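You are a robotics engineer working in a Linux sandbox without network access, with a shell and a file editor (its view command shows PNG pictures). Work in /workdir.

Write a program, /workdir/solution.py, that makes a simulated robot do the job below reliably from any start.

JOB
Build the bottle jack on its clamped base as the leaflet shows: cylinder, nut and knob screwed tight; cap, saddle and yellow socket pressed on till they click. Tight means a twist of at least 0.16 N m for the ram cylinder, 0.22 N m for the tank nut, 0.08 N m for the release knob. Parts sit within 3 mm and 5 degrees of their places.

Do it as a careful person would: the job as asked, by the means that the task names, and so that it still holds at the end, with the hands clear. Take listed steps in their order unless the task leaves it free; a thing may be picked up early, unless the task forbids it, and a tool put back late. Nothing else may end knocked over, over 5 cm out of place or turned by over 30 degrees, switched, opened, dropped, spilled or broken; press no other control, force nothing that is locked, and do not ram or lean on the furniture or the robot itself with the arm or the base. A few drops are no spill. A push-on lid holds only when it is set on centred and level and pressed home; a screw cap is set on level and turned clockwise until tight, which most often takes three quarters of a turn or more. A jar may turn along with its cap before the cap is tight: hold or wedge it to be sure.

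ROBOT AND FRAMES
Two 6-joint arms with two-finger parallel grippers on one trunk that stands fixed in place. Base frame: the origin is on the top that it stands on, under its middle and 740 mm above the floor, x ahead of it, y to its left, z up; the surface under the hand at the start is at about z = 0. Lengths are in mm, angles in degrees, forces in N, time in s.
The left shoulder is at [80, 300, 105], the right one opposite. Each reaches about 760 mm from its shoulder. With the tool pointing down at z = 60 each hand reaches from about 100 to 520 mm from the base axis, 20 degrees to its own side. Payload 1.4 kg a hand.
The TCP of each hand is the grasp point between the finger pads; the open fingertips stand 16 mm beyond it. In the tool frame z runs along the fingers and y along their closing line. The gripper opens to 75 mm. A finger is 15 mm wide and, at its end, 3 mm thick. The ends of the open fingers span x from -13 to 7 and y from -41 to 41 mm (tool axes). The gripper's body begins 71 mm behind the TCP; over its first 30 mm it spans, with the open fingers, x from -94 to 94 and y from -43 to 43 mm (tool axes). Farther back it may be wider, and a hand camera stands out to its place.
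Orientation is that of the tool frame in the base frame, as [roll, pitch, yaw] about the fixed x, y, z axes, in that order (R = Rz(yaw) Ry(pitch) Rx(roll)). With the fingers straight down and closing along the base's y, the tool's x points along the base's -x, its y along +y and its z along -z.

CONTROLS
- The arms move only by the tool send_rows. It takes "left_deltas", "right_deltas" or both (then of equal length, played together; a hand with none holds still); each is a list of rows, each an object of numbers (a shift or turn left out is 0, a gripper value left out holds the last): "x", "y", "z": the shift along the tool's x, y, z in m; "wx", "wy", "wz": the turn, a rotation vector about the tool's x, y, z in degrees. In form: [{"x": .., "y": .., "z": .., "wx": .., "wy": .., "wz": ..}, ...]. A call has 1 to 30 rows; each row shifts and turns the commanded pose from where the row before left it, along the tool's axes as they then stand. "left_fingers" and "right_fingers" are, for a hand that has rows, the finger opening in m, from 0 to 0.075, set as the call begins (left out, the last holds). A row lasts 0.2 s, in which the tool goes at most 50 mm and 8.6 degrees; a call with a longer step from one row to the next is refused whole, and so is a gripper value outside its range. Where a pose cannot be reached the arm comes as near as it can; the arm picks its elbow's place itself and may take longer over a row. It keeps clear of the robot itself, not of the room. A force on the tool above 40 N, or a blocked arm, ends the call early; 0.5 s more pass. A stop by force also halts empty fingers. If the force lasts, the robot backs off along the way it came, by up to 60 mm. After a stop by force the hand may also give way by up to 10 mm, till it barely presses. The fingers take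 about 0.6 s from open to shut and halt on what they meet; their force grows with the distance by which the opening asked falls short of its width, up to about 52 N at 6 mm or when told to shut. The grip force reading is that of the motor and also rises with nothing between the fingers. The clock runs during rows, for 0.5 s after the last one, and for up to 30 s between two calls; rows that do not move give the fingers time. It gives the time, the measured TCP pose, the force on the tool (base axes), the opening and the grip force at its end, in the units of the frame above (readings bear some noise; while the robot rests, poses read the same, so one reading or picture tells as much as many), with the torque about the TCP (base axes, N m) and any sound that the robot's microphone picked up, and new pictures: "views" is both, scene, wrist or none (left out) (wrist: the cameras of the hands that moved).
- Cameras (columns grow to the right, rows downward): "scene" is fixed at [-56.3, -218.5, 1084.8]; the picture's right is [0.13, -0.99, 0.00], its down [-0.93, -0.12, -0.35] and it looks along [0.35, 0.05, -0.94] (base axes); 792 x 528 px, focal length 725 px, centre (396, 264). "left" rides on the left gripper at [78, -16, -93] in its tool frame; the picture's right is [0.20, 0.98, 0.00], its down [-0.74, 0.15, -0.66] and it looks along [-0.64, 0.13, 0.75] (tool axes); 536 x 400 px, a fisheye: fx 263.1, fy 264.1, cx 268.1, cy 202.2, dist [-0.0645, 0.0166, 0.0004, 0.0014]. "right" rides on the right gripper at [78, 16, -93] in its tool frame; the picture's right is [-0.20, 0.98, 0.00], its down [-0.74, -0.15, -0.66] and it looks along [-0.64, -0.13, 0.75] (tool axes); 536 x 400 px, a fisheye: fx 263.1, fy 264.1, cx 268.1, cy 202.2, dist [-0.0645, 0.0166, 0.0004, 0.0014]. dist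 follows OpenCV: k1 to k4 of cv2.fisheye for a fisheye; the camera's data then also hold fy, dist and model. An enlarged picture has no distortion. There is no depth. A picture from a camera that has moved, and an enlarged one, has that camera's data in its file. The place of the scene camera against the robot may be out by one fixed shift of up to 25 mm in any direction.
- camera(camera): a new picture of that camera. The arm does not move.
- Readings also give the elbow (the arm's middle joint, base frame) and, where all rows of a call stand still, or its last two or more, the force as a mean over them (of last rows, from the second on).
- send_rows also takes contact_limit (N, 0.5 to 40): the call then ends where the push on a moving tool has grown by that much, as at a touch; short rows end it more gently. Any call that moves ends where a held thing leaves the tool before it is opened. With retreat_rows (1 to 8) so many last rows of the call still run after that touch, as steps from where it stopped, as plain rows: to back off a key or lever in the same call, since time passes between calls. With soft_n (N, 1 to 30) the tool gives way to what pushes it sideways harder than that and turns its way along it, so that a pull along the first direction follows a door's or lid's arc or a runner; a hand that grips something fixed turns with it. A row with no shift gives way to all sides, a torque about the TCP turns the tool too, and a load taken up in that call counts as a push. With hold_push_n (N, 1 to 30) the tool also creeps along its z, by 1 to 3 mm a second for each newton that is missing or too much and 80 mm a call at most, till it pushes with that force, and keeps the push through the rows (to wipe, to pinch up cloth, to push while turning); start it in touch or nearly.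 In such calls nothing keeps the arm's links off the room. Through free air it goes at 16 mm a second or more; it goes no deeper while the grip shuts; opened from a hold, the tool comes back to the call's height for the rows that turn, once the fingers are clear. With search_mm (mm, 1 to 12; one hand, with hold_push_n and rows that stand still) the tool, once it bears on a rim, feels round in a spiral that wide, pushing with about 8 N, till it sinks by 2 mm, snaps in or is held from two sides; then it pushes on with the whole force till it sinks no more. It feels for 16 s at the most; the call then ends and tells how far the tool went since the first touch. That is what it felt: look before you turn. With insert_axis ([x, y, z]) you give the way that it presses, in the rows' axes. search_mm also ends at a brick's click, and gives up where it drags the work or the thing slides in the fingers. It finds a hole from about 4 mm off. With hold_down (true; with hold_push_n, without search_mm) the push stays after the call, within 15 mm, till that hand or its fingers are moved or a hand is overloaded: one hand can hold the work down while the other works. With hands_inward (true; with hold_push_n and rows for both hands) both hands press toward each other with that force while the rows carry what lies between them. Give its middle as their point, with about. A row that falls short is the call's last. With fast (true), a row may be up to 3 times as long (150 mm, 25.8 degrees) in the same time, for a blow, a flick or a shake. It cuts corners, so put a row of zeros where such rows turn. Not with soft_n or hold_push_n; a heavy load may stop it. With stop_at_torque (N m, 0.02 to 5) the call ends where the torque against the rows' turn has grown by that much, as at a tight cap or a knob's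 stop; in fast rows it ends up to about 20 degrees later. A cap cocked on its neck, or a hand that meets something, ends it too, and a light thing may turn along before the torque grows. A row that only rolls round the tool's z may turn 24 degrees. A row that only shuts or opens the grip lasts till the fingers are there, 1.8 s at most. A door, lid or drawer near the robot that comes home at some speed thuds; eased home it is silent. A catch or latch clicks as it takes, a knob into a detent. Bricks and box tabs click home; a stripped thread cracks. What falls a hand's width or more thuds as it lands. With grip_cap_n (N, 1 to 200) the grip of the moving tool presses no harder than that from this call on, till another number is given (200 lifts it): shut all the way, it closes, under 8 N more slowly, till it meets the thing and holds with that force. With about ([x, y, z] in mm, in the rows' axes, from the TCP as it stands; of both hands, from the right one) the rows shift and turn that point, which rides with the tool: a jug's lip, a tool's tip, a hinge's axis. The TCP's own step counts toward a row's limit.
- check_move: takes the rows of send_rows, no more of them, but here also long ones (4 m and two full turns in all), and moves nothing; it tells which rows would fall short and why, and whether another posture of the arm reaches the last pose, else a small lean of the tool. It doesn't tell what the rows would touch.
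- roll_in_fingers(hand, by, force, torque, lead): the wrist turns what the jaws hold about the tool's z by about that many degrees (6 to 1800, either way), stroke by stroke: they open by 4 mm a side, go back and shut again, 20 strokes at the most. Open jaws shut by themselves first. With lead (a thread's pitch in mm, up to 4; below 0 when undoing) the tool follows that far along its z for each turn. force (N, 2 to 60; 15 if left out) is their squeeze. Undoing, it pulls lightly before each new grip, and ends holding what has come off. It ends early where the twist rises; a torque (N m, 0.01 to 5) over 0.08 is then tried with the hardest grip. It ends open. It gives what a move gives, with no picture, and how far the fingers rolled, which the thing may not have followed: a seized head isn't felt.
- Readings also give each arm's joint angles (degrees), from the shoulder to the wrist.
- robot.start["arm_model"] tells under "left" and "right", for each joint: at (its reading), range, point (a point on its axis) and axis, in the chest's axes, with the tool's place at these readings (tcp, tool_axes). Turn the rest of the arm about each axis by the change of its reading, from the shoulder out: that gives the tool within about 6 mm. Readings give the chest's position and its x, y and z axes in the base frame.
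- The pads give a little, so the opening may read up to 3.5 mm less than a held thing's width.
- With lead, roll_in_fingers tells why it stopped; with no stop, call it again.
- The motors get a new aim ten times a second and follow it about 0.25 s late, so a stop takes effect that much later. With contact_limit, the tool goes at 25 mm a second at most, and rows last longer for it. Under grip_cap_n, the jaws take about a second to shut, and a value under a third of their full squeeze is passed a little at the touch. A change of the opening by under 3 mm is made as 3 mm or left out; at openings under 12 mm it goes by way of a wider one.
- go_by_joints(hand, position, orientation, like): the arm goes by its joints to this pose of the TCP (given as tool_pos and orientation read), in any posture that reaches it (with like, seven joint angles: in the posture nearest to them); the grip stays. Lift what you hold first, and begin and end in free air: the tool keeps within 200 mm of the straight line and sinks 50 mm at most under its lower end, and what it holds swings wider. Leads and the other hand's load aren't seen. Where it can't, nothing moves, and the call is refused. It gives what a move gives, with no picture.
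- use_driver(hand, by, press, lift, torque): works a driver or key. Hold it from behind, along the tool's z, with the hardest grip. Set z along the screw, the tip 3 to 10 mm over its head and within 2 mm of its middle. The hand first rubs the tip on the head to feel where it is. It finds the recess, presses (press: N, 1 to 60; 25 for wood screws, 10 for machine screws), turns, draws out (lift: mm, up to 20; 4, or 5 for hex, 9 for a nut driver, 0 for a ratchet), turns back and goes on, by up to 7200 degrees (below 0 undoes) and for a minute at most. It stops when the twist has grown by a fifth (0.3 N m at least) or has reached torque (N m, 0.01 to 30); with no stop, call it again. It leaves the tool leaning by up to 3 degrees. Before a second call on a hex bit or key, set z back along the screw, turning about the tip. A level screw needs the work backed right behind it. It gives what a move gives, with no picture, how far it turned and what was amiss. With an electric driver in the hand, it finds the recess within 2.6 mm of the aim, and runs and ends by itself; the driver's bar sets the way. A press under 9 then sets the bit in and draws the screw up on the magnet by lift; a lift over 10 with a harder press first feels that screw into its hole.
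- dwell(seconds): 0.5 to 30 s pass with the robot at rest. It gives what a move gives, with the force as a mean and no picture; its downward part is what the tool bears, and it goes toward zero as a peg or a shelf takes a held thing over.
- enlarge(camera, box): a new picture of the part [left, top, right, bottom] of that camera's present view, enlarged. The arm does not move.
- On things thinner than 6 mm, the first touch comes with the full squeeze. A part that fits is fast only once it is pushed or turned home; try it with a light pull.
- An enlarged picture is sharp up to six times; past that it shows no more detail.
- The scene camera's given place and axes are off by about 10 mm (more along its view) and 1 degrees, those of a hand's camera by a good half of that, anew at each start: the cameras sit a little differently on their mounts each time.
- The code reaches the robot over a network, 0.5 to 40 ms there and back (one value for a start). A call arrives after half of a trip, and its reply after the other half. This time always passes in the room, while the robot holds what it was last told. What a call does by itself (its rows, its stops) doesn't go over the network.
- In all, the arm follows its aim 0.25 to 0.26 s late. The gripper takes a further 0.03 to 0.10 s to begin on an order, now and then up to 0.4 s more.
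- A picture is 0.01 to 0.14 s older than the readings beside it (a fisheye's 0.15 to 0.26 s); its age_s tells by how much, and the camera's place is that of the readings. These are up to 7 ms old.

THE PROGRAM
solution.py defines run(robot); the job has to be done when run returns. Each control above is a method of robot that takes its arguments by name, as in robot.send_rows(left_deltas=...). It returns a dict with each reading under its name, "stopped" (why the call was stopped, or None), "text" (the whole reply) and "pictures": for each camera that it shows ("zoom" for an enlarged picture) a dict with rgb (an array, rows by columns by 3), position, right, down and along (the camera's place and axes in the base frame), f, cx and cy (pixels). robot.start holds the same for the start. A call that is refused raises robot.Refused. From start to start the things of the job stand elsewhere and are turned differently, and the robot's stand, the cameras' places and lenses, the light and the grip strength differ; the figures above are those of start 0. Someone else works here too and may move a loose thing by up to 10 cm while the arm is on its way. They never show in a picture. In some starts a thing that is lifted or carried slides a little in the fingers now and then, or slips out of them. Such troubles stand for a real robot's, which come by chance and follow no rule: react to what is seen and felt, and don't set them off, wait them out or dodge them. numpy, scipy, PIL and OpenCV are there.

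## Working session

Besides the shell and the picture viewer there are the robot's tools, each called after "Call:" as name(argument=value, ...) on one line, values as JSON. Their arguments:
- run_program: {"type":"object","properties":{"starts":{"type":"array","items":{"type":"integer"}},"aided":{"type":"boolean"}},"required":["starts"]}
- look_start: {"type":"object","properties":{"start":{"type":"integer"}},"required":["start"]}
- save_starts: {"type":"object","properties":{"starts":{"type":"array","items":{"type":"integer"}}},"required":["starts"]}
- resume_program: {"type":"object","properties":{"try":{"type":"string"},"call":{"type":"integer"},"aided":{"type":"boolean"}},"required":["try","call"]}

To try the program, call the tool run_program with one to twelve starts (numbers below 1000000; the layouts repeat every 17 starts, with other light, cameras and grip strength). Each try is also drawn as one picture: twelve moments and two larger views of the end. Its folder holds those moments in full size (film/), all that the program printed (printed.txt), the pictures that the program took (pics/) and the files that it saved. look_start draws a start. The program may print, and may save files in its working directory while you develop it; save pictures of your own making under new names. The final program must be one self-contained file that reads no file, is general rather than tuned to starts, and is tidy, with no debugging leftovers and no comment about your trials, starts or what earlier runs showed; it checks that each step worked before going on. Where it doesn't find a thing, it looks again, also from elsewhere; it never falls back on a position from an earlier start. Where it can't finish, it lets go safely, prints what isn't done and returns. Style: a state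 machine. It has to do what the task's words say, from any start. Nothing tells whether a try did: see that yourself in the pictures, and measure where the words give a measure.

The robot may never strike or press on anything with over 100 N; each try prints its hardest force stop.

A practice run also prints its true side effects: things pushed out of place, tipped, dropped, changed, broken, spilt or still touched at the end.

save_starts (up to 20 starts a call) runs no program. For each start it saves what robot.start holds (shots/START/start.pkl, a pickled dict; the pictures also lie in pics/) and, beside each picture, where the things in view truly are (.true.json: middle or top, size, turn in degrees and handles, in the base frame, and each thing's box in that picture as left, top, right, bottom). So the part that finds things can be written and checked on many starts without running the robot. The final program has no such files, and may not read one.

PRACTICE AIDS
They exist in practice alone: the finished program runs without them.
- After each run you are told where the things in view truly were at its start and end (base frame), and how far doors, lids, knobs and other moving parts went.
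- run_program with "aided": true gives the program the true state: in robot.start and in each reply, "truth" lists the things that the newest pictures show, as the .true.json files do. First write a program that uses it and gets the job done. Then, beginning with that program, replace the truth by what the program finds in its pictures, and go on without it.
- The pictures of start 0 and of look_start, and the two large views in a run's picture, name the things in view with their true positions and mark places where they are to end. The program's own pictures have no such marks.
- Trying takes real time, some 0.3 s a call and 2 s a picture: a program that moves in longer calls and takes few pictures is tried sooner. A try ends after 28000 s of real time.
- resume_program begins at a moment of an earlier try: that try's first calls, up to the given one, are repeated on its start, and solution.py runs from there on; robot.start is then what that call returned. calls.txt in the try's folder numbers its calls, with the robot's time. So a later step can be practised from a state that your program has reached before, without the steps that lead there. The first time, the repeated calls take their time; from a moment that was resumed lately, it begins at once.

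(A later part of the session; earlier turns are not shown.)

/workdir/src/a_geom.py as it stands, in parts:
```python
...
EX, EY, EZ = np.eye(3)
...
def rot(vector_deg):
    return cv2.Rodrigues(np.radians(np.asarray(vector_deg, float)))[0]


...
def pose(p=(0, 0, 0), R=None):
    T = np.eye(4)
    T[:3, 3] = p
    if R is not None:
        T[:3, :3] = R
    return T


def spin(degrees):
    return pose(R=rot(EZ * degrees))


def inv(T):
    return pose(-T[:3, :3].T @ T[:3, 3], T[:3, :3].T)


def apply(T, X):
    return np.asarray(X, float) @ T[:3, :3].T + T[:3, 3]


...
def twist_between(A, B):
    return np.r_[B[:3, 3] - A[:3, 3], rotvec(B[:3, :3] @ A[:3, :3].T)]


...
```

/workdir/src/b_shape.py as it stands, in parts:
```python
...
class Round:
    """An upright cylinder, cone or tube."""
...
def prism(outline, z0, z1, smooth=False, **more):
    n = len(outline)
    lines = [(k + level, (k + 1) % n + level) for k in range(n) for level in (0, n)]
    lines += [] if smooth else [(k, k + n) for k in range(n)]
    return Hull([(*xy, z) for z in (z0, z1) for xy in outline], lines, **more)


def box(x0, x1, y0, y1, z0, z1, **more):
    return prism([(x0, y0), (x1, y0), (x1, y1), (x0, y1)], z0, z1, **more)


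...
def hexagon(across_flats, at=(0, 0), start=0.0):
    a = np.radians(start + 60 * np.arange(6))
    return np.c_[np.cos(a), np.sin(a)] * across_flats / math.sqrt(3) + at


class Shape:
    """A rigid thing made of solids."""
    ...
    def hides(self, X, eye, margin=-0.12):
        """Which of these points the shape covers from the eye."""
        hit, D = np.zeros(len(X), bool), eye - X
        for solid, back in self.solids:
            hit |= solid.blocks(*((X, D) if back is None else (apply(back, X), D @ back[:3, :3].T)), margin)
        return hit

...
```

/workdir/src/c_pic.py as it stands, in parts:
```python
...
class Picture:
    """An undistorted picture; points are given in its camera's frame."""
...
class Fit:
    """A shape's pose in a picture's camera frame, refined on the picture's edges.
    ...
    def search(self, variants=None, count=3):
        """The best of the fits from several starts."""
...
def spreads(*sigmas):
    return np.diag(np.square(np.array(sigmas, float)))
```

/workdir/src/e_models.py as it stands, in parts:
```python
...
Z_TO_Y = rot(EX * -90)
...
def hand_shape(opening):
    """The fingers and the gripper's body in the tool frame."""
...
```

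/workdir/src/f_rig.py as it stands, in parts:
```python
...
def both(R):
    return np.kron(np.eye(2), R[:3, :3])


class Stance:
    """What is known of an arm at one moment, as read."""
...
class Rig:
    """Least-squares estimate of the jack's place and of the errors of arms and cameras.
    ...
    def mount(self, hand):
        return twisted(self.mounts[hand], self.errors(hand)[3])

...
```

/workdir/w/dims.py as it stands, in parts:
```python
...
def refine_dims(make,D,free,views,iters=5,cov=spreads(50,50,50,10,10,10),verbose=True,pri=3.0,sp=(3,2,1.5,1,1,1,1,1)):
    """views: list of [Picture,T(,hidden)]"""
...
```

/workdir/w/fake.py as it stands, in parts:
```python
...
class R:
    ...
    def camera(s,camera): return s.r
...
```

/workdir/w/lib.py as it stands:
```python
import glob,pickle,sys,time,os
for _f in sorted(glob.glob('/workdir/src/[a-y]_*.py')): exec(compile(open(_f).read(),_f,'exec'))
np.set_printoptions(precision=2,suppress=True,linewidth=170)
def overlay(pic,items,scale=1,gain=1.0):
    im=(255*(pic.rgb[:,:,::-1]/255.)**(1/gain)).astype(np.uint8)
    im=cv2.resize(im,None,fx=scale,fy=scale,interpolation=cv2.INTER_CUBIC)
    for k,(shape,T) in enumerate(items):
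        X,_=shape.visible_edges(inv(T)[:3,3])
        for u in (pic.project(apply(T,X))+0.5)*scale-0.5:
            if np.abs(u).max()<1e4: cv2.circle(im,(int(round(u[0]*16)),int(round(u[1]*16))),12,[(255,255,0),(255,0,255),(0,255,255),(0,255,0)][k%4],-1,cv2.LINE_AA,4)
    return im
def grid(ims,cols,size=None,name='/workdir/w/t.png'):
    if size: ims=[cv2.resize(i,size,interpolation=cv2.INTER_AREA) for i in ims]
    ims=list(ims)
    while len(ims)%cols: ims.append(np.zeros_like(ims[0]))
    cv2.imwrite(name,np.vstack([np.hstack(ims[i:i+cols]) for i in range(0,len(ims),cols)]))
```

View /workdir/w/leaf.png

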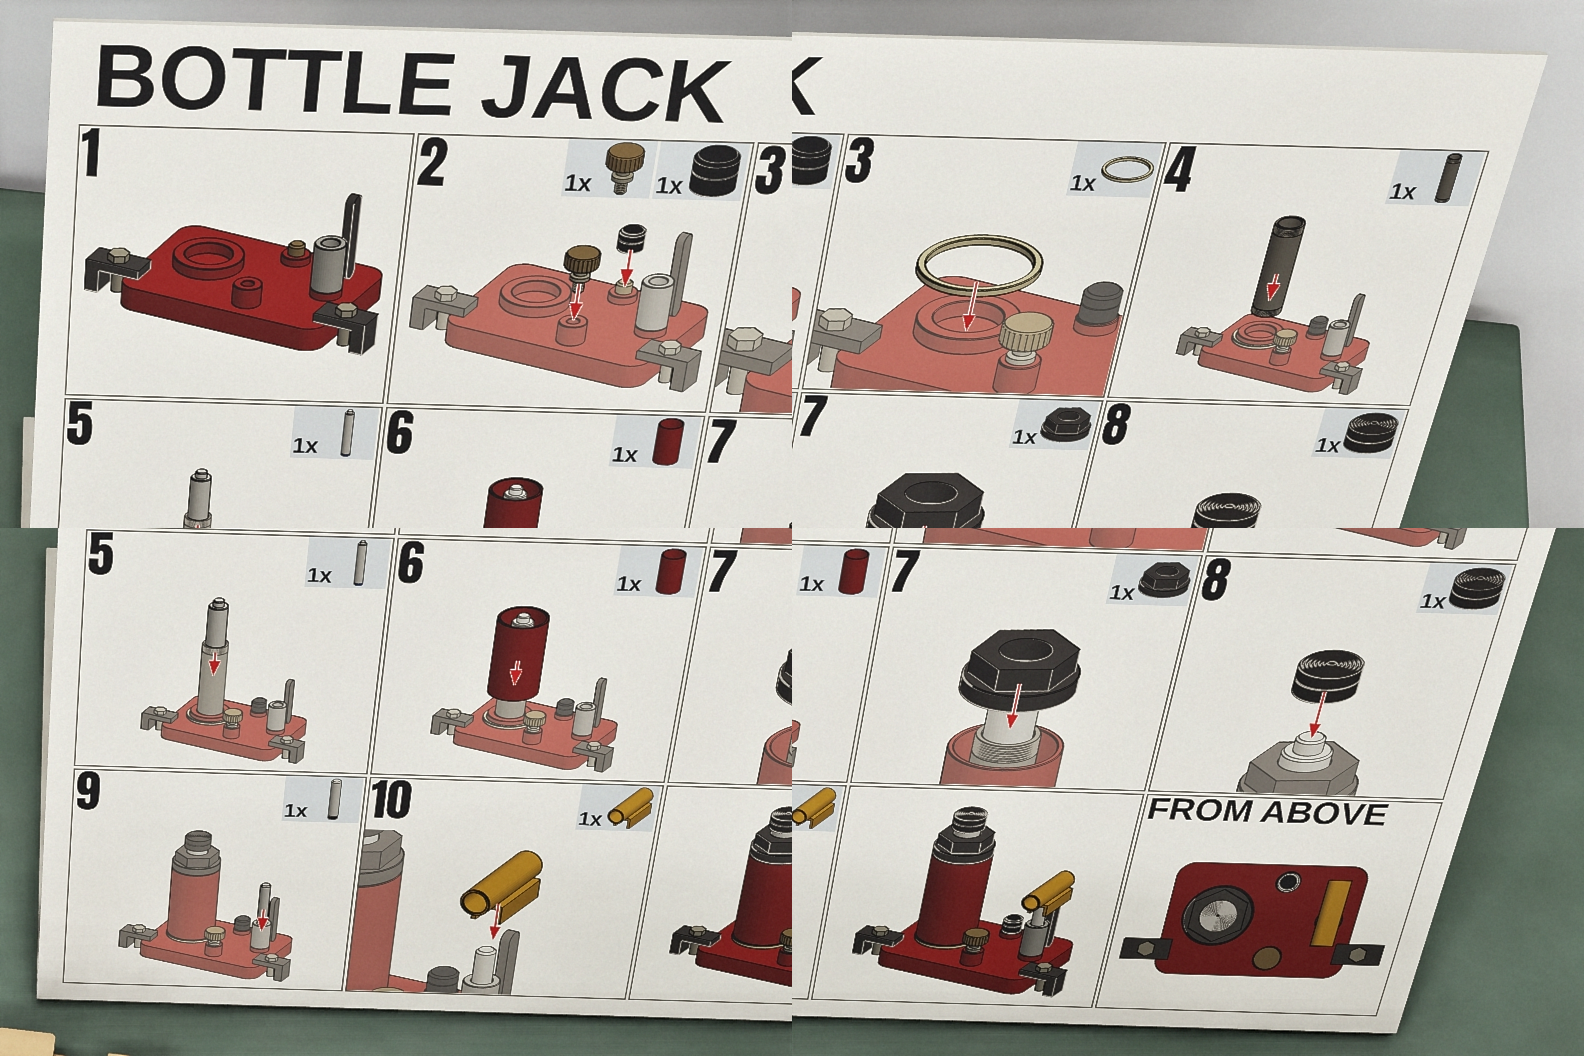

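```bash
cd /workdir && cut -c1-150 runs/008_start0/log.txt | head -70; grep -c . runs/008_start*/log.txt; grep "no " runs/008_start*/log.txt
cat > w/ld.py <<'E'
from lib import *
def unpack(d):
    d=dict(d,rgb=cv2.imdecode(d['jpg'],1));p=Picture(d);p.camera=d['camera'];p.stance=None if d['stance'] is None else Stance(*d['stance']);p.opening=d.get('opening',75);return p
def true_pose(t): return pose((*t['centre'][:2],t['foot_top_z'][0] if not t['tilt'] else 0),rot(EZ*t['yaw']))
def load(run):
    o=pickle.load(open(f'/workdir/runs/{run}/out.pkl','rb'));r=Rig(o['mounts']);r.x=o['x'];r.cov=o['cov'];o['rig']=r;return o
E
cat > w/a1.py <<'E'
from ld import *
ims=[]
names=sys.argv[1:]
O=[load(r) for r in ('008_start0','008_start4','008_start16')]
for name in names:
  for o in O:
    for n,d in o['close']:
        if n!=name: continue
        p=unpack(d);T=inv(o['rig'].camera(p.stance))@true_pose(o['truth'][n])
        ims.append(overlay(p,[],1,1.4))
grid(ims,9,(200,200))
E
cd w && python3 a1.py knob cap saddle nut socket
```

```text
[5|5|0] views 109
[8|8|1] fingers left 24.8 0.93 [ 3.39  2.88  4.37 -0.61  0.2  -0.19]
[9|9|1] jack left 0.8 0.95 [-18.28  -9.07 -22.6    0.     1.34  -5.54]
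[13|13|1] fingers left 74.8 0.91 [-0.02  0.11  0.1  -0.12  0.1  -0.05]
[14|14|1] jack left 0.78 0.99 [ 1.48 -0.28 -0.37  0.12 -0.09  0.11]
[17|16|1] jack left 0.77 0.98 [ 0.24  0.91  0.08 -0.07 -0.05 -0.02]
[20|21|1] jack left 0.78 0.97 [ 0.64  0.76 -0.49 -0.16 -0.14 -0.01]
[23|23|1] jack left 0.75 1.0 [ 0.06 -0.23 -0.87  0.16  0.06  0.04]
[27|28|1] jack left 0.71 1.0 [ 0.39 -0.18 -1.11  0.06  0.06 -0.01]
[31|32|1] jack left 0.81 0.99 [-0.1  -0.02 -0.25  0.01 -0.04 -0.05]
[33|34|2] ram [-0.56  0.37  0.   -0.19 -0.14  0.02] [-15.17  -5.04   3.98 -13.01  -1.25  95.33]
[36|36|2] ram [ 0.84  0.58 -0.69  0.08  0.14  0.62] [-38.15 -17.56  12.42 -18.69  20.02  82.76]
[38|38|2] ram [-0.14  0.72  0.08 -0.31  0.22  0.07] [-61.85  -1.66   7.1   -7.68  43.41  84.22]
[40|40|2] tank [ 2.83 -2.18  3.08  0.33 -0.74 -0.55] [ 18.35  21.38 -21.42  -8.17  -9.32  31.39]
[43|43|2] tank [-1.14  0.43  2.89 -0.4   0.06  0.4 ] [ -9.67   9.41   3.05 -30.45  24.72   2.68]
[45|44|2] tank [-0.96  0.73 -4.05  0.    0.85 -0.21] [-20.08  -4.35  28.86 -53.1   41.36   7.86]
[47|47|2] plunger [ 1.75 -0.44  1.53 -0.17 -0.91  0.39] [-59.14   6.4    5.62 -15.35  20.38 -35.53]
[50|50|2] plunger [-1.81 -0.78 -2.51  0.63  0.49 -0.8 ] [-54.18 -13.32  29.72 -40.26  19.47 -14.2 ]
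[52|51|2] plunger [ 0.56  1.83 -0.2  -0.28  0.19  0.62] [-76.92  12.15  23.44 -26.67  54.55  26.72]
[54|53|2] nut [-1.34 -2.78 -1.43  0.34 -0.42 -0.51] [-76.62  10.93   0.26 -14.18  -0.49   7.91]
[57|56|2] nut [ 2.16  1.59  1.01 -0.2   0.34  0.45] [-82.84 -18.03  34.4  -43.03   8.26  13.5 ]
[59|57|2] nut [-1.5  -1.01  0.62  0.22 -0.5  -0.04] [-50.15 -24.06  45.9  -44.29 -41.1  -71.11]
[61|60|2] socket [-1.49 -0.65 -2.91 -0.78  0.33 -0.24] [-47.18  19.61 -14.46 -22.26  24.71 -80.21]
[64|62|3] socket [ 0.86  0.75  0.96  0.64  0.13 -0.01] [ -15.71   15.47   -5.61  -31.69  -21.88 -104.93]
[66|64|3] socket [ 0.26 -0.21  1.71  0.17 -0.75 -0.2 ] [ -2.35  33.14 -23.59 -16.23 -44.11 -95.14]
[68|66|3] rack [ 1.76 -0.11  0.38 -0.61  0.8   0.56] [-41.97 -13.7   15.07 -19.1   13.1  -84.19]
[71|68|3] rack [ 0.2   0.39  1.23  0.28 -0.2  -0.61] [-21.06 -27.27  34.47 -38.32  -8.15 -71.72]
[73|70|3] rack [-1.01  0.35 -0.28  0.08  0.55  0.08] [  5.36 -44.79  54.88 -47.48 -35.08 -86.39]
[75|73|3] views 115
[78|76|3] fingers right 25.2 0.8 [-7.79  2.77 -9.48 -0.36 -0.49 -0.27]
[79|77|3] jack right 0.8 0.91 [ 4.35  1.1   8.86 -0.7   1.43 -3.22]
[83|81|3] fingers right 74.5 0.91 [-0.01  0.25 -0.51 -0.02 -0.27  0.2 ]
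[84|82|3] jack right 0.76 1.0 [-1.41  0.36  0.14  0.03 -0.12 -0.28]
[87|86|4] jack right 0.79 1.0 [ 1.05 -2.37  0.88  0.08  0.35  0.12]
[91|90|4] jack right 0.8 1.0 [ 0.13 -0.3   0.52  0.02  0.06  0.07]
[94|93|4] jack right 0.76 0.99 [-0.76 -0.4  -0.13  0.02 -0.01 -0.03]
[97|96|4] jack right 0.8 1.0 [-0.23 -0.26 -0.02  0.    0.03  0.01]
[100|100|4] jack right 0.76 1.0 [ 0.14  0.5   1.01 -0.05  0.1   0.22]
[102|102|4] seal [ 0.33  1.56 -2.33  0.1  -0.01 -0.15] [ -5.57 -14.28  25.04 -15.06   8.12 -39.38]
[105|104|4] seal [-0.74 -0.44  1.45  0.1   0.39 -0.27] [ 25.95 -21.5   34.98 -25.   -19.93 -40.21]
[107|105|5] seal [ 1.44 -0.33  0.64  0.1  -0.24  0.33] [ 52.32 -26.23  46.2  -25.04 -43.39 -66.07]
[109|107|5] cap [-0.73 -1.46 -0.99 -0.32  0.18  0.04] [ 35.69 -12.94  14.35 -17.93   9.51 -80.25]
[112|109|5] cap [ 1.39  1.92  1.17  0.41  0.02 -0.55] [ 50.5  -12.16  33.76 -45.79 -13.19 -60.56]
[114|111|5] cap [ 0.22 -1.76 -0.44 -0.38  0.19  0.58] [ 68.35 -21.7   50.93 -59.5  -36.69 -67.89]
[116|112|5] knob [-2.17  1.41 -1.36  0.05 -0.37  0.06] [ 28.83 -14.42  24.28 -18.46   4.04 -73.55]
[119|114|5] knob [ 0.72 -0.42  0.57  0.33  0.27 -0.38] [ 39.9  -31.18  43.91 -38.41  -8.51 -50.66]
[121|116|5] knob [-0.99  0.25  0.14  0.09 -0.17  0.29] [ 67.47 -46.43  59.45 -44.19 -36.54 -67.15]
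[123|118|5] cylinder [ 0.21  1.52  1.58 -0.37 -0.43  0.06] [ 23.55   4.96   7.65 -38.3   11.05 -98.54]
[126|120|5] cylinder [-0.27 -2.16  1.38  0.24  0.01 -0.25] [  43.67    3.26   17.03  -48.22  -25.1  -106.64]
[128|122|6] cylinder [ 1.16 -0.69 -2.01  0.33  0.39 -0.41] [ 52.5   15.45   3.41 -37.62 -42.91 -85.79]
[130|124|6] saddle [-0.49  1.94 -0.74 -0.69 -0.24  0.92] [ 47.21  -0.9   12.38 -10.23   1.26 -92.49]
[133|126|6] saddle [-0.77 -0.63 -0.65  0.17  0.15 -0.72] [ 77.06  -9.03  16.92 -12.11 -22.68 -63.13]
[135|129|6] saddle [ 1.97  1.44  1.47 -0.02 -0.13  0.28] [ 26.35 -28.58  50.27 -45.7   38.1   68.67]
[137|131|6] stand [-2.84 -2.09 -2.22  0.34  0.35  0.19] [ 23.43  -5.13   7.71 -19.85  -9.03 108.62]
[140|133|6] stand [ 2.17  1.24  0.4  -0.87 -0.04 -0.07] [  5.88 -10.62  23.07 -36.85  12.9   90.78]
[142|134|6] stand [ 0.63 -0.71  1.06  0.45  0.29 -0.36] [-15.48 -20.55  44.16 -51.9   39.36 101.68]
[144|136|6] rest [-1.42 -2.35 -1.66  0.33 -0.58  0.48] [ 18.38  -3.47  15.99 -11.6   -0.83  56.11]
[147|139|6] rest [ 0.33  1.46  1.1  -0.45  0.3  -0.06] [  0.35 -36.73  35.35 -18.72   9.93  41.36]
[149|141|6] rest [-0.23  0.2   0.72 -0.25 -0.41  0.12] [-31.35  -1.48  34.01 -17.87  44.87  86.9 ]
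[150|141|6] no view leaflet (20,)
[151|143|6] leaflet [ 2.08 -3.03 -3.88  0.61  0.42 -0.47] [ 12.81 -10.92 -19.26  -8.47 -30.81  92.85]
[153|145|6] leaflet [ 0.09 -2.13  2.46 -0.3  -0.1   0.28] [ 24.33 -41.41   9.01 -12.05 -38.48  55.08]
[156|148|7] jack scene 0.79 0.97 [ 17.28  15.85 -25.91  -1.03   0.56   1.4 ]
runs/008_start0/log.txt:63
runs/008_start16/log.txt:63
runs/008_start4/log.txt:63
runs/008_start0/log.txt:[150|141|6] no view leaflet (20,)
runs/008_start16/log.txt:[53|49|2] plunger no clear way for the arm
runs/008_start16/log.txt:[71|66|3] no view cylinder (20,)
runs/008_start16/log.txt:[71|66|3] no view cylinder (45,)
runs/008_start16/log.txt:[71|66|3] no view cylinder (65,)
runs/008_start16/log.txt:[114|105|5] no view leaflet (20,)
runs/008_start4/log.txt:[40|39|2] no view tank (20,)
runs/008_start4/log.txt:[42|41|2] no view tank (65,)
runs/008_start4/log.txt:[62|59|2] no view cylinder (65,)
runs/008_start4/log.txt:[67|63|3] no view nut (65,)
runs/008_start4/log.txt:[137|126|6] no view leaflet (20,)
```

View /workdir/w/t.png

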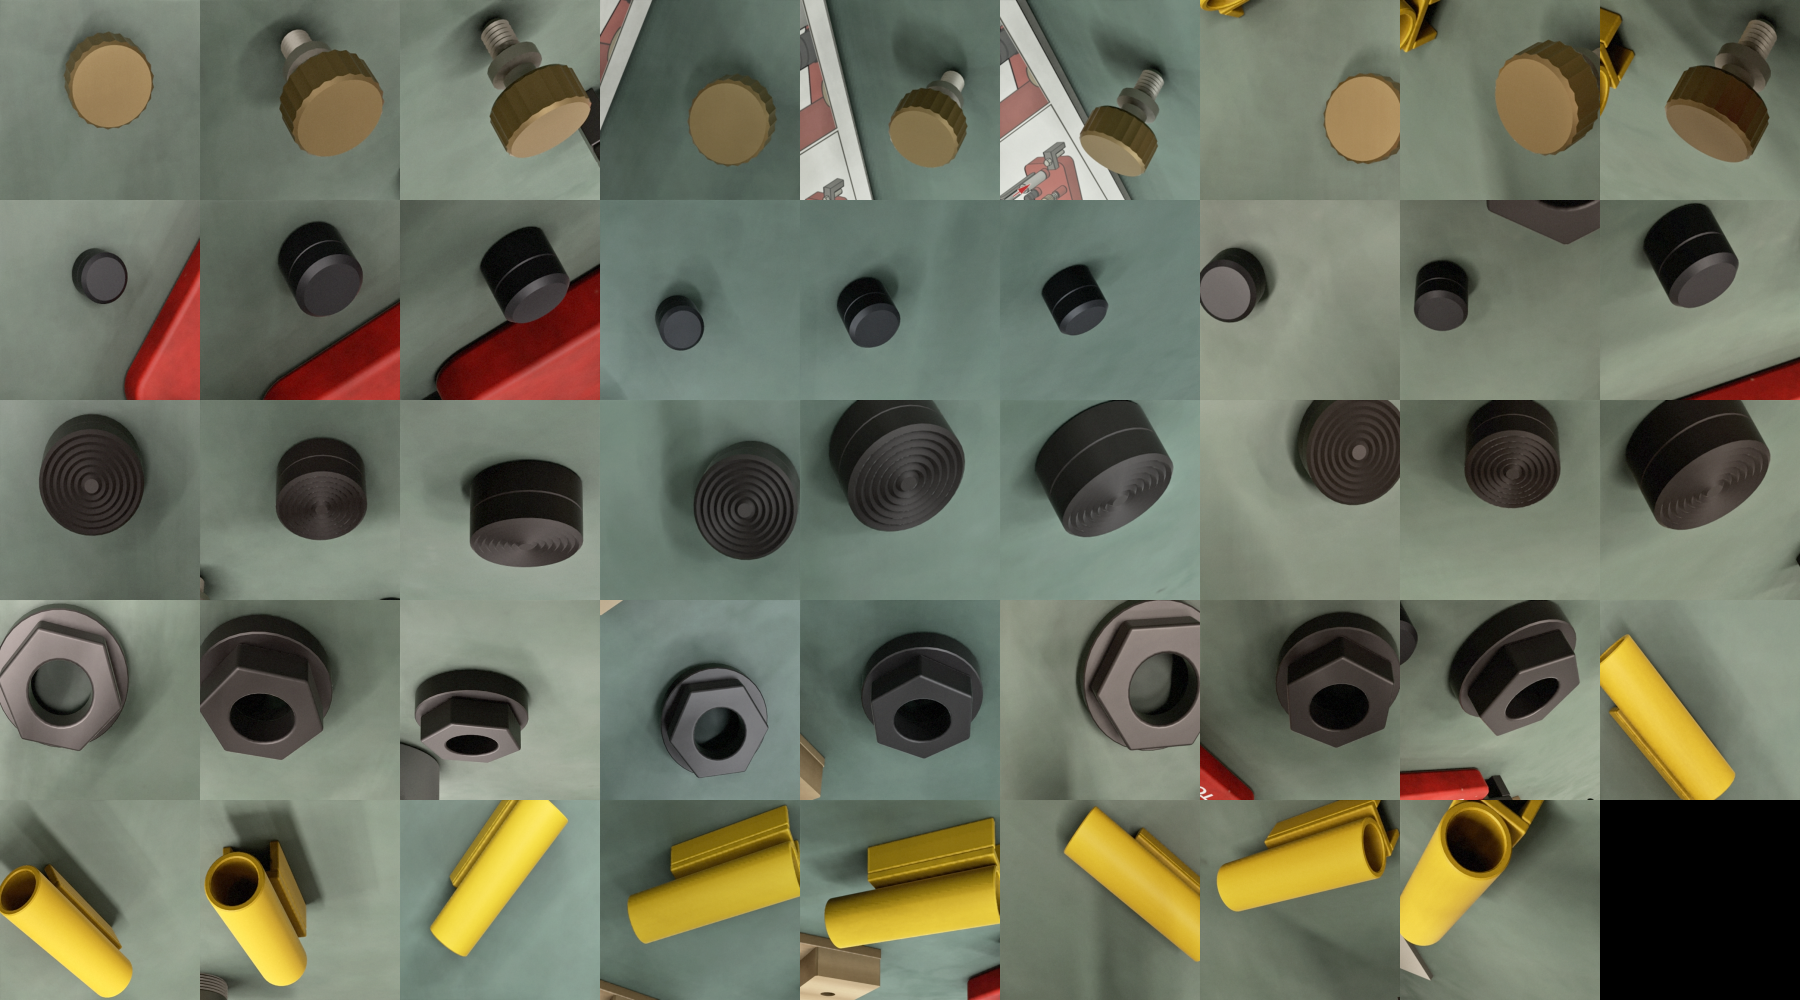

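```bash
cd /workdir/w && python3 a1.py seal cylinder ram tank plunger rack stand leaflet
```

```text
(no output)
```

View /workdir/w/t.png

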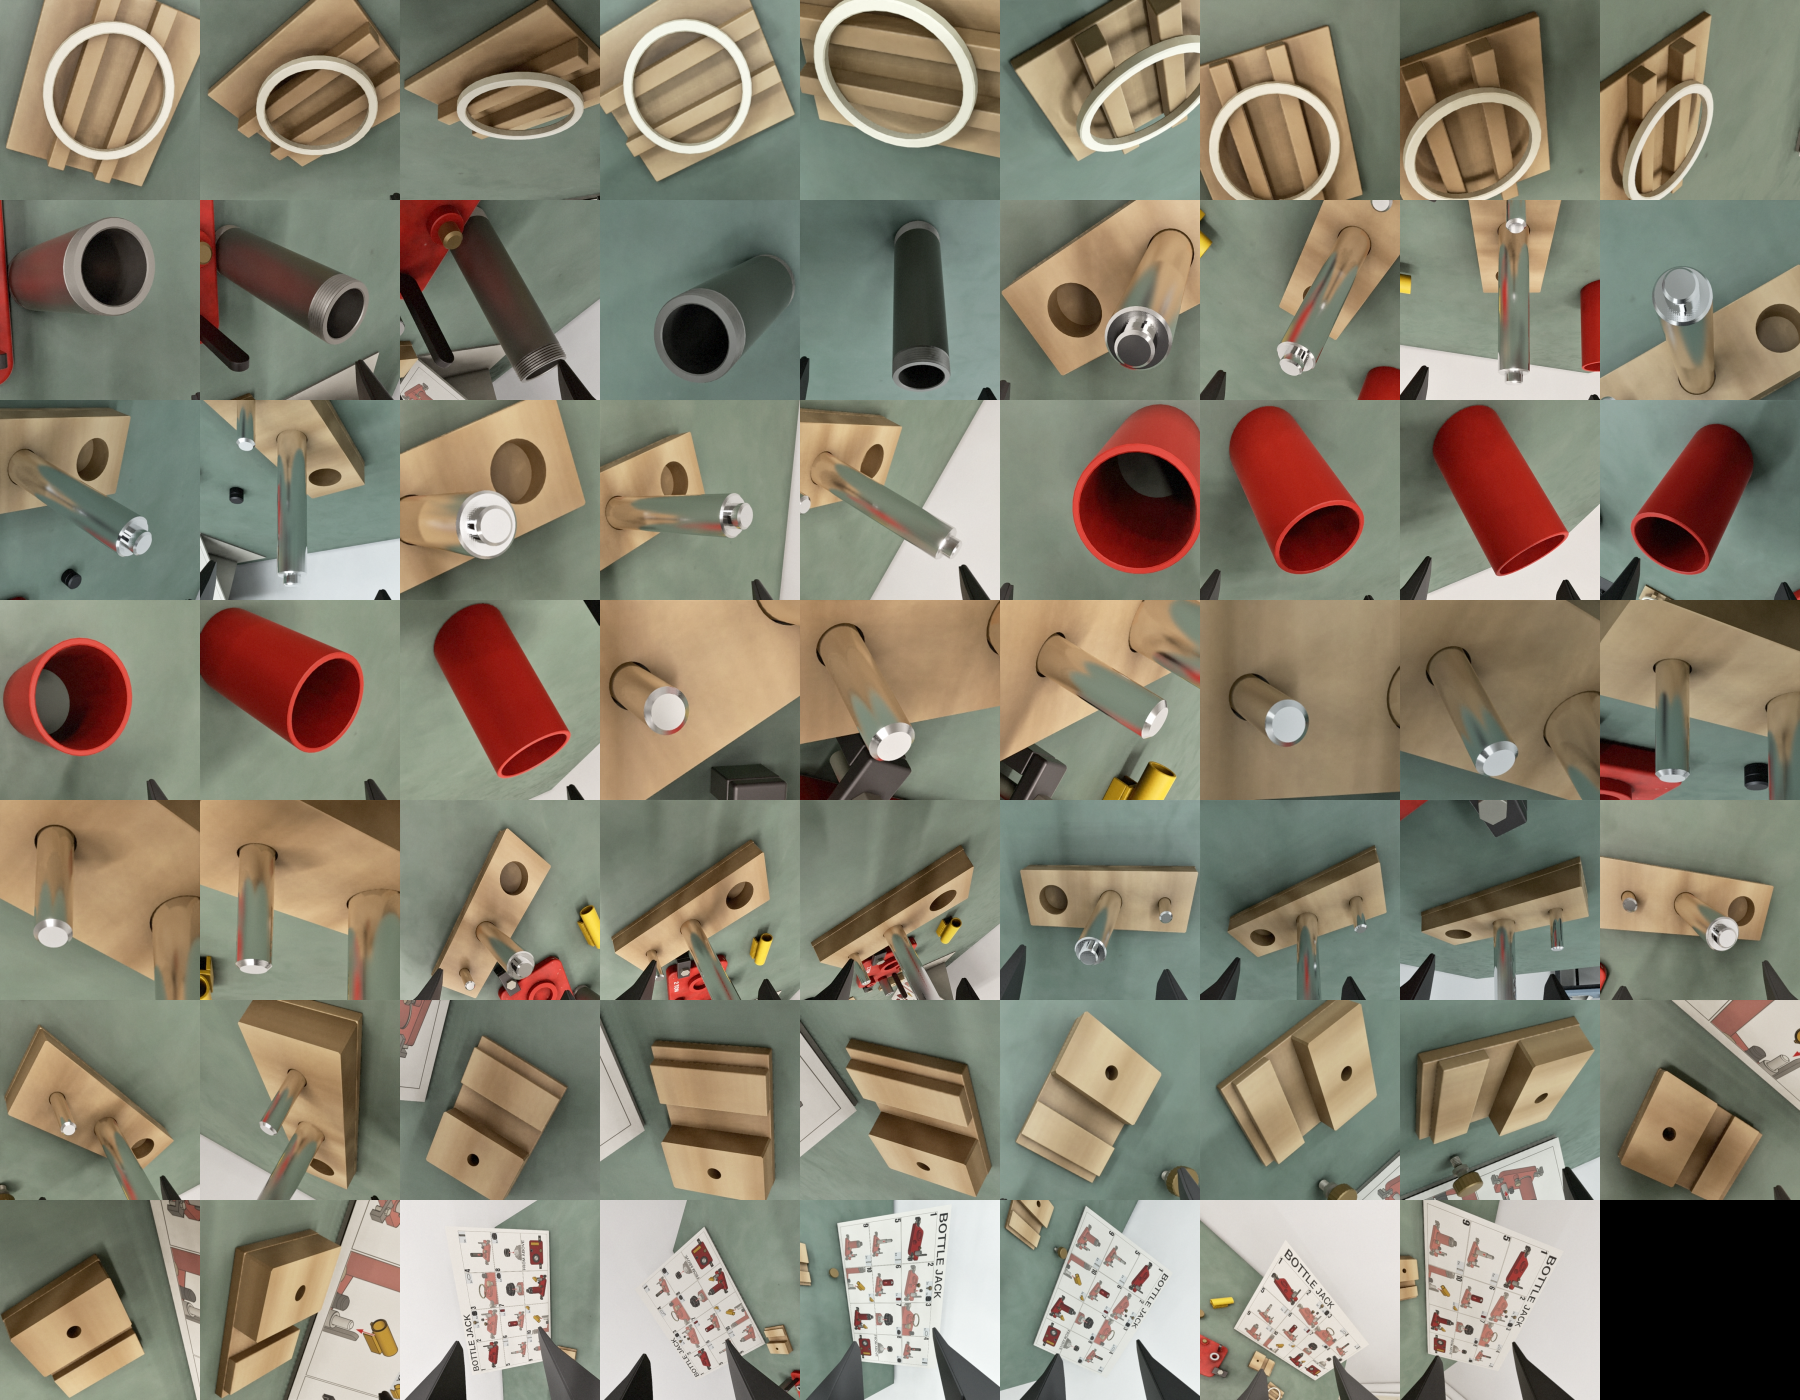

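```bash
cd /workdir/w && cat > a2.py <<'E'
from ld import *
from dims import refine_dims
O=[load(r) for r in ('008_start0','008_start4','008_start16')]
M={}
def model(name,D,fixed=()):
    def deco(f): M[name]=(lambda D:f(**D),D,[k for k in D if k not in fixed]);return f
    return deco
@model('knob',dict(r0=3.9,z1=10,r1=7,z2=14,r2=5,z3=21,r3=11.8,z4=31.8,r4=10.6,H=33),('H',))
def _(r0,z1,r1,z2,r2,z3,r3,z4,r4,H): return Shape(Round(0,z1,r0),Round(z1,z2,r1),Round(z2,z3,r2),Round(z3,z4,r3),Round(z4,H,r3,r4))
@model('cap',dict(r=9,z1=7,z2=13.5,r2=7.4,H=15),('r',))
def _(r,z1,z2,r2,H): return Shape(Round(0,z1,r),Round(z1,z2,r),Round(z2,H,r,r2))
@model('saddle',dict(r=15,z1=8,H=16),('r',))
def _(r,z1,H): return Shape(Round(0,z1,r),Round(z1,H,r))
@model('seal',dict(r=29,b=25,H=4),('r',))
def _(r,b,H): return Shape(Round(0,H,r,bore=b))
@model('tank',dict(r=28,b=25,H=100),('r',))
def _(r,b,H): return Shape(Round(0,H,r,bore=b))
@model('cylinder',dict(r=16,b=12.4,H=112,z1=8,z2=102),('r',))
def _(r,b,H,z1,z2): return Shape(Round(0,z1,r,bore=b),Round(z1,z2,r,bore=b),Round(z2,H,r,bore=b))
@model('nut',dict(r=28,z1=10,af=44,b=12.8,H=23),('r',))
def _(r,z1,af,b,H): return Shape(Round(0,z1,r,bore=16.4),prism(hexagon(af),z1,H,bore=b))
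@model('ram',dict(r=12,z1=133,r1=10.6,z2=134,r2=7,z3=140.6,r3=5.6,H=142),('r','H'))
def _(r,z1,r1,z2,r2,z3,r3,H): return Shape(Round(20,z1,r),Round(z1,z2,r,r1),Round(z2,z3,r2),Round(z3,H,r2,r3))
@model('plunger',dict(r=5.8,z1=58.6,r1=4.4,H=60),('H',))
def _(r,z1,r1,H): return Shape(Round(20,z1,r),Round(z1,H,r,r1))
@model('socket',dict(L=32,r=9.5,b=7.3,zc=22.5,xo=9,xi=6,y0=-12,y1=32,z1=10,z2=13.5),('L',))
def _(L,r,b,zc,xo,xi,y0,y1,z1,z2): return Shape(Round(-L,L,r,bore=b,frame=pose((0,0,zc),Z_TO_Y)),box(-xo,-xi,y0,y1,0,z1),box(xi,xo,y0,y1,0,z1),box(-xo,xo,y0,y1,z1,z2))
def views(name,S,flips=(0,)):
    V=[]
    for o in O:
        for n,d in o['close']:
            if n!=name: continue
            p=unpack(d);C=o['rig'].camera(p.stance);W=true_pose(o['truth'][n]);best=None
            for a in flips:
                T=inv(C)@W@spin(a);cov=both(inv(C))@spreads(6,6,1.5,.3,.3,2)@both(inv(C)).T
                hid=lambda X,m=o['rig'].mount(p.camera):hand_shape(75).hides(apply(m,X),m[:3,3],.5)
                f=Fit(p,S,T,cov,hid).search(count=5)
                if best is None or f.score>best[0].score: best=f,a,T
            f,a,T=best
            print(name,p.camera,a,round(f.score,2),twist_between(W@spin(a),C@f.T))
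            V.append([p,f.T,hid,dict(guess=T,cov=cov)])
    return V
if __name__=='__main__':
    ims=[]
    for name in sys.argv[1:]:
        make,D,free=M[name]
        V=views(name,make(D),{'socket':(0,90,180,270),'nut':(0,30)}.get(name,(0,)))
        D=refine_dims(make,D,free,V,iters=7,sp=(8,6,4,3,2,1.5,1))
        ims+=[overlay(v[0],[(make(D),v[1])],1,1.4) for v in (V[1],V[2],V[-1],V[-2])]
    grid(ims,4,(400,400))
E
python3 a2.py knob cap saddle nut
```

```text
knob right 0 0.44 [-5.72  8.92  0.63  0.04  0.07  0.  ]
knob right 0 0.4 [-1.75  7.88 -2.66 -0.06 -0.53 -0.02]
knob right 0 0.24 [ 5.86  8.8  -4.63  0.04 -0.53  0.  ]
knob right 0 0.36 [-11.12  -3.16  -4.57  -0.05  -0.07  -0.  ]
knob right 0 0.43 [-12.06  -0.95  -1.65   0.18  -0.11   0.01]
knob right 0 0.33 [-7.43  7.26 -4.9  -0.37 -0.5  -0.03]
knob right 0 0.41 [-17.34  -9.62 -12.45   0.06   0.08   0.01]
knob right 0 0.43 [-21.75 -12.35   0.74  -0.08   0.06   0.  ]
knob right 0 0.39 [-22.81 -11.73  -0.52  -0.07   0.41  -0.  ]
0 0.407 0.258
1 0.48 0.384
2 0.53 0.467
3 0.546 0.475
4 0.562 0.497
5 0.563 0.494
6 0.576 0.545
r0=3.97 z1=11.49 r1=7.08 z2=14.57 r2=4.51 z3=22.26 r3=11.85 z4=31.98 r4=11.10
cap right 0 0.8 [-5.85  9.3  -1.65  0.11 -0.39  0.  ]
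cap right 0 0.72 [-5.2   8.61 -2.25  0.   -0.32 -0.  ]
cap right 0 0.72 [-5.65  8.86 -1.16  0.03 -0.41 -0.  ]
cap left 0 0.79 [-10.74  -0.85  -2.31  -0.3   -0.15   0.  ]
cap left 0 0.71 [-10.75  -1.86  -2.27  -0.23  -0.11   0.  ]
cap left 0 0.74 [-9.91 -1.68 -2.59 -0.08 -0.17  0.  ]
cap right 0 0.42 [-20.74  -4.09  -2.78   0.08  -0.04   0.  ]
cap right 0 0.73 [-19.11  -6.43  -1.46  -0.17  -0.24   0.  ]
cap right 0 0.73 [-20.06  -6.51  -1.24   0.09  -0.41  -0.  ]
0 0.708 0.39
1 0.765 0.36
2 0.78 0.36
3 0.781 0.361
4 0.78 0.365
5 0.782 0.378
6 0.782 0.377
z1=7.81 z2=13.46 r2=7.51 H=15.02
saddle right 0 0.64 [-6.68  5.7  -2.99 -0.26 -0.09  0.  ]
saddle right 0 0.62 [-4.17  6.05 -3.1   0.01  0.05 -0.  ]
saddle right 0 0.62 [-5.76  6.92 -1.71 -0.54  0.    0.01]
saddle right 0 0.38 [-12.56   1.13   0.26   0.13   0.27  -0.01]
saddle right 0 0.64 [-11.14  -0.39  -2.76  -0.16   0.65  -0.01]
saddle right 0 0.65 [-12.1    0.31  -1.86  -0.12   0.48   0.01]
saddle right 0 0.64 [-24.67  -7.05  -1.82  -0.01   0.02   0.  ]
saddle right 0 0.62 [-21.59  -7.05  -1.3   -0.     0.09   0.  ]
saddle right 0 0.29 [-8.18  4.2  -3.37  0.02 -0.04 -0.  ]
0 0.552 0.27
1 0.655 0.287
2 0.688 0.308
3 0.688 0.308
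4 0.688 0.317
5 0.69 0.321
6 0.693 0.327
z1=7.84 H=14.98
nut left 30 0.66 [-9.77  3.57 -1.47  0.05  0.32  1.8 ]
nut left 30 0.63 [-6.13  2.47 -2.92 -0.23  0.16  1.49]
nut left 30 0.67 [-7.71  2.42 -1.56  0.03  0.04  1.22]
nut left 30 0.6 [-11.57  -1.3   -2.73   0.    -0.1   -0.2 ]
nut left 30 0.68 [-9.27  0.85 -3.64  0.12  0.33 -0.32]
nut right 30 0.41 [-20.37  -6.72  -0.56   0.09  -0.06  -1.42]
nut right 30 0.62 [-19.46  -4.59  -3.49   0.02   0.31  -1.52]
nut right 30 0.7 [-20.16  -5.43  -2.36   0.37   0.05  -1.13]
0 0.612 0.497
1 0.642 0.509
2 0.656 0.519
3 0.683 0.563
4 0.692 0.572
5 0.703 0.608
6 0.711 0.642
z1=9.30 af=43.52 b=12.87 H=22.40
```

View /workdir/w/t.png

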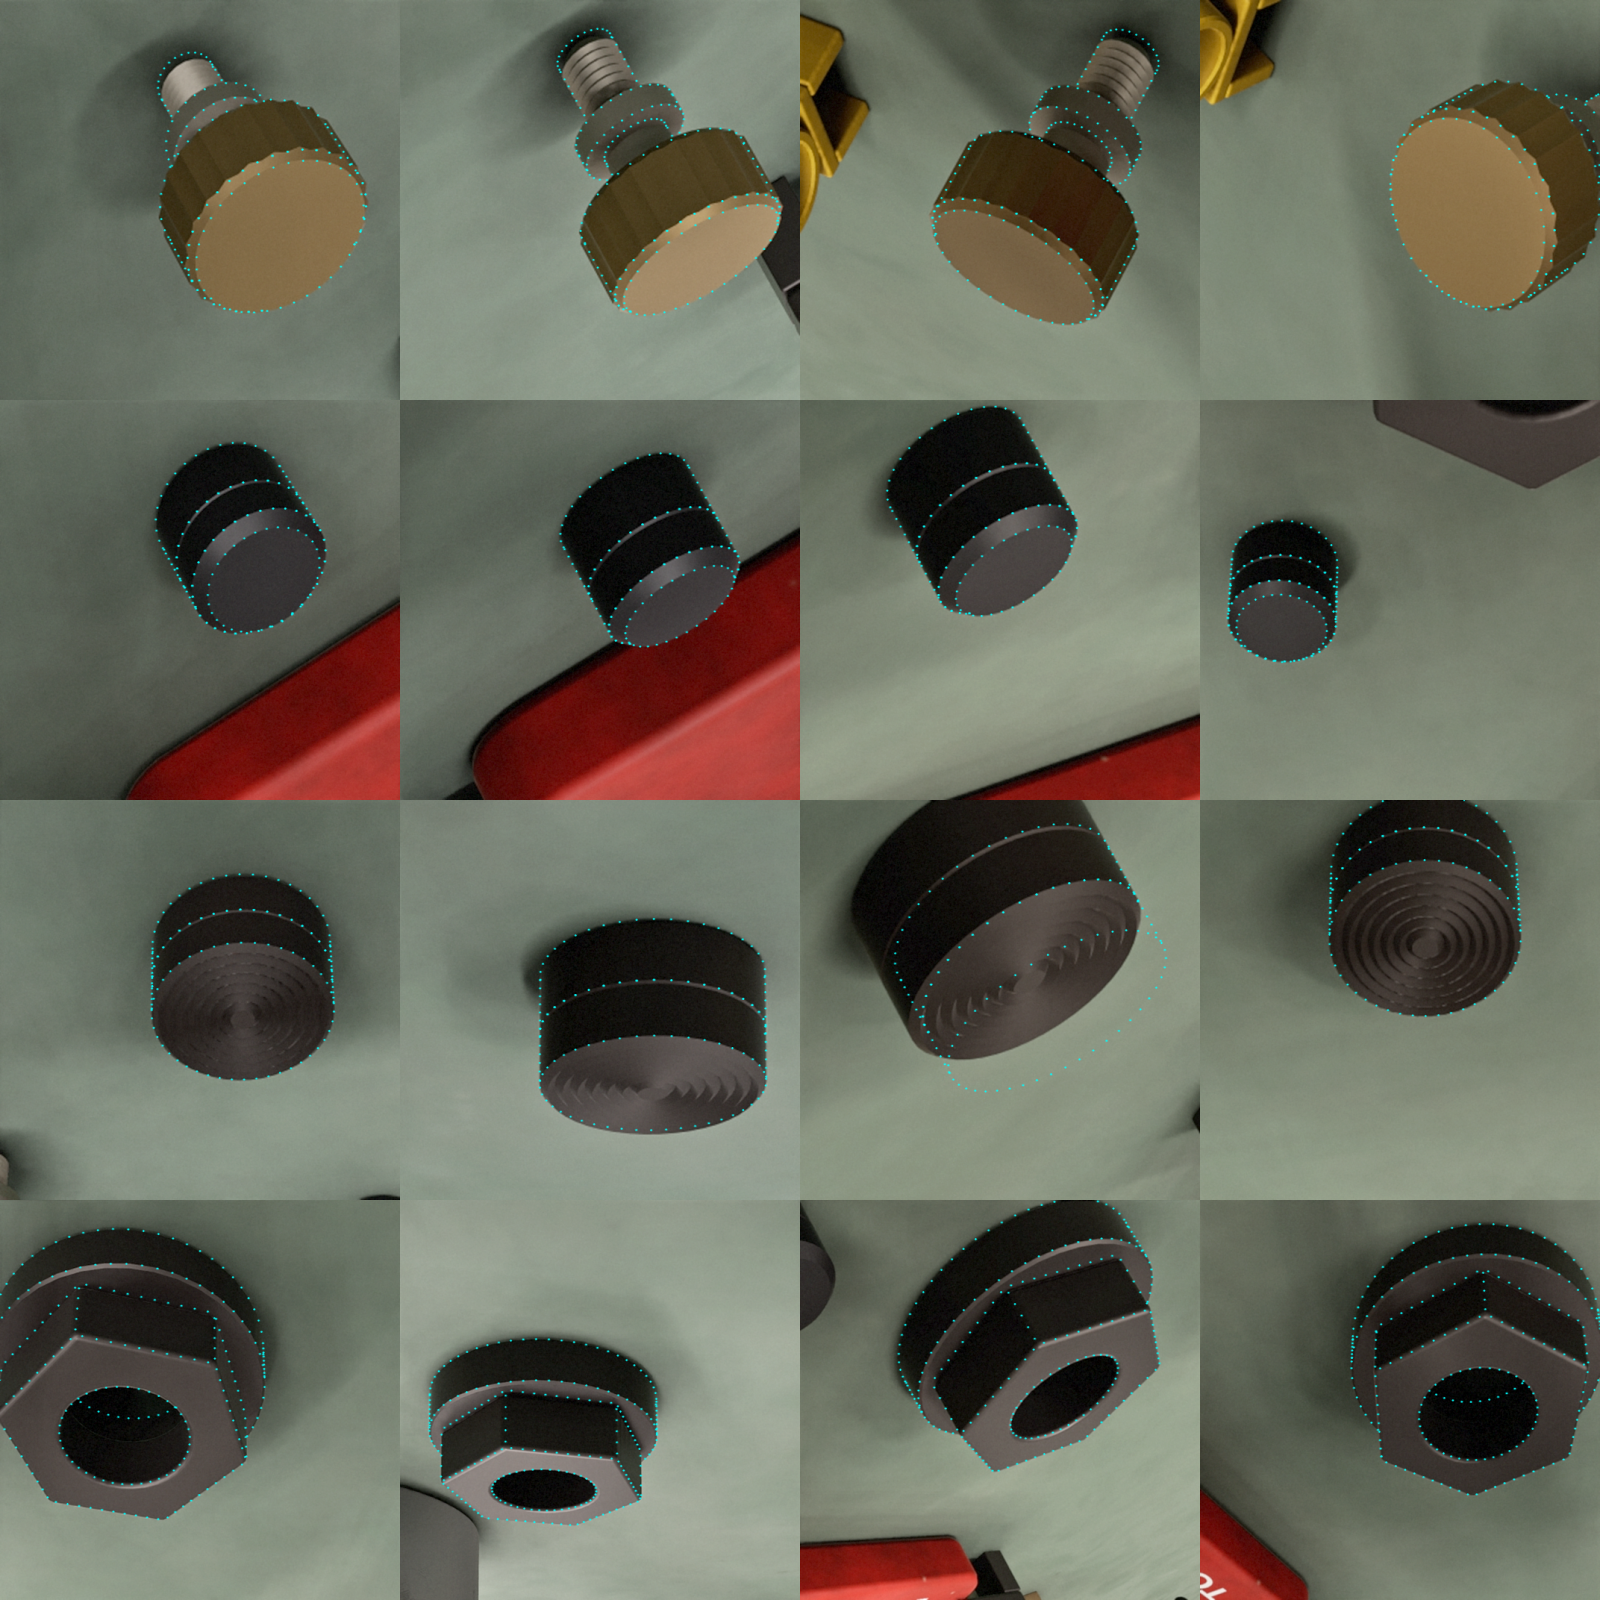

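```bash
cd /workdir/w && sed -i "s/W=true_pose(o\['truth'\]\[n\]);best=None/W=shifted(true_pose(o['truth'][n]),OFF[O.index(o) if False else [id(x) for x in O].index(id(o))]);best=None/; s/^M={}/M={};OFF=[(-6,6,-2),(-11,-1,-2),(-20,-6,-2)]/; s/spreads(6,6,1.5/spreads(4,4,1/" a2.py && python3 a2.py socket seal cylinder tank | grep -v '^[0-5] '
```

```text
socket left 0 0.69 [-4.33  8.49 -0.72  0.08  0.09  1.23]
socket left 0 0.8 [-3.61  8.72  0.37  0.58 -0.66  1.09]
socket left 0 0.76 [-3.03 10.18  0.89  0.37 -0.36  1.06]
socket right 0 0.78 [-1.17  1.17 -0.06  0.59 -0.46 -0.47]
socket right 0 0.73 [-1.1   0.9   0.66  0.02  0.21 -0.12]
socket right 0 0.69 [-0.23  0.57  0.6   0.13 -0.21 -0.59]
socket right 0 0.71 [ 4.26 -6.29  0.08  0.06 -0.1  -0.97]
socket right 0 0.73 [ 0.46 -5.92  0.39 -0.44  0.4  -0.72]
socket right 180 0.74 [ 0.9  -6.17  0.2  -0.02  0.2  -0.78]
6 0.779 0.717
r=9.55 b=7.49 zc=22.31(±0.05) xo=9.10 xi=6.39(±0.07) y0=-13.98(±0.06) y1=31.90 z1=9.87 z2=13.07(±0.05)
seal right 0 0.8 [5.31 2.65 0.36 0.06 0.05 0.  ]
seal right 0 0.74 [ 5.89  1.76  0.18 -0.08 -0.09  0.  ]
seal right 0 0.66 [ 6.27  2.37  1.48 -0.23 -0.68 -0.01]
seal right 0 0.79 [-1.17  0.16  0.02  0.03  0.12 -0.  ]
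seal right 0 0.75 [-1.37 -0.49  0.35 -0.25  0.2   0.  ]
seal right 0 0.53 [-3.09  3.47  1.23  0.42  0.46  0.03]
seal right 0 0.78 [-3.74 -3.19  0.16 -0.09  0.08 -0.  ]
seal right 0 0.72 [-4.39 -2.48  0.46 -0.11 -0.2   0.  ]
seal right 0 0.61 [-2.59 -1.76  0.31 -0.19 -0.37  0.  ]
6 0.882 0.79
b=24.88 H=3.04
cylinder right 0 0.63 [-0.54  7.04 -0.19 -0.03 -0.05  0.  ]
cylinder right 0 0.71 [ 0.91  6.11 -0.31 -0.06 -0.16 -0.  ]
cylinder right 0 0.59 [ 0.83  6.28  0.4   0.23  0.46 -0.  ]
cylinder left 0 0.71 [ 0.43  1.07 -0.73  0.1   0.19  0.  ]
cylinder left 0 0.78 [-1.9   2.14 -0.72  0.09  0.36 -0.  ]
6 0.697 0.657
b=12.49 H=111.52(±0.20) z1=7.60(±0.12) z2=101.99(±0.20)
tank left 0 0.93 [-11.14   5.    -0.61  -0.27  -0.08   0.  ]
tank left 0 0.94 [-11.21   6.63  -0.72  -0.09   0.19  -0.  ]
tank left 0 0.86 [-10.76   5.55   0.02  -0.14   0.36   0.  ]
tank left 0 0.92 [ 0.16 -0.89  0.11 -0.16  0.04 -0.  ]
tank right 0 0.94 [ 7.19  2.96 -0.39 -0.23 -0.34 -0.  ]
tank right 0 0.95 [ 9.42  5.03 -0.53 -0.06 -0.59 -0.  ]
tank right 0 0.89 [ 7.91  7.1   0.73  0.35 -0.25 -0.  ]
6 0.928 0.852
b=24.92 H=99.66(±0.09)
```

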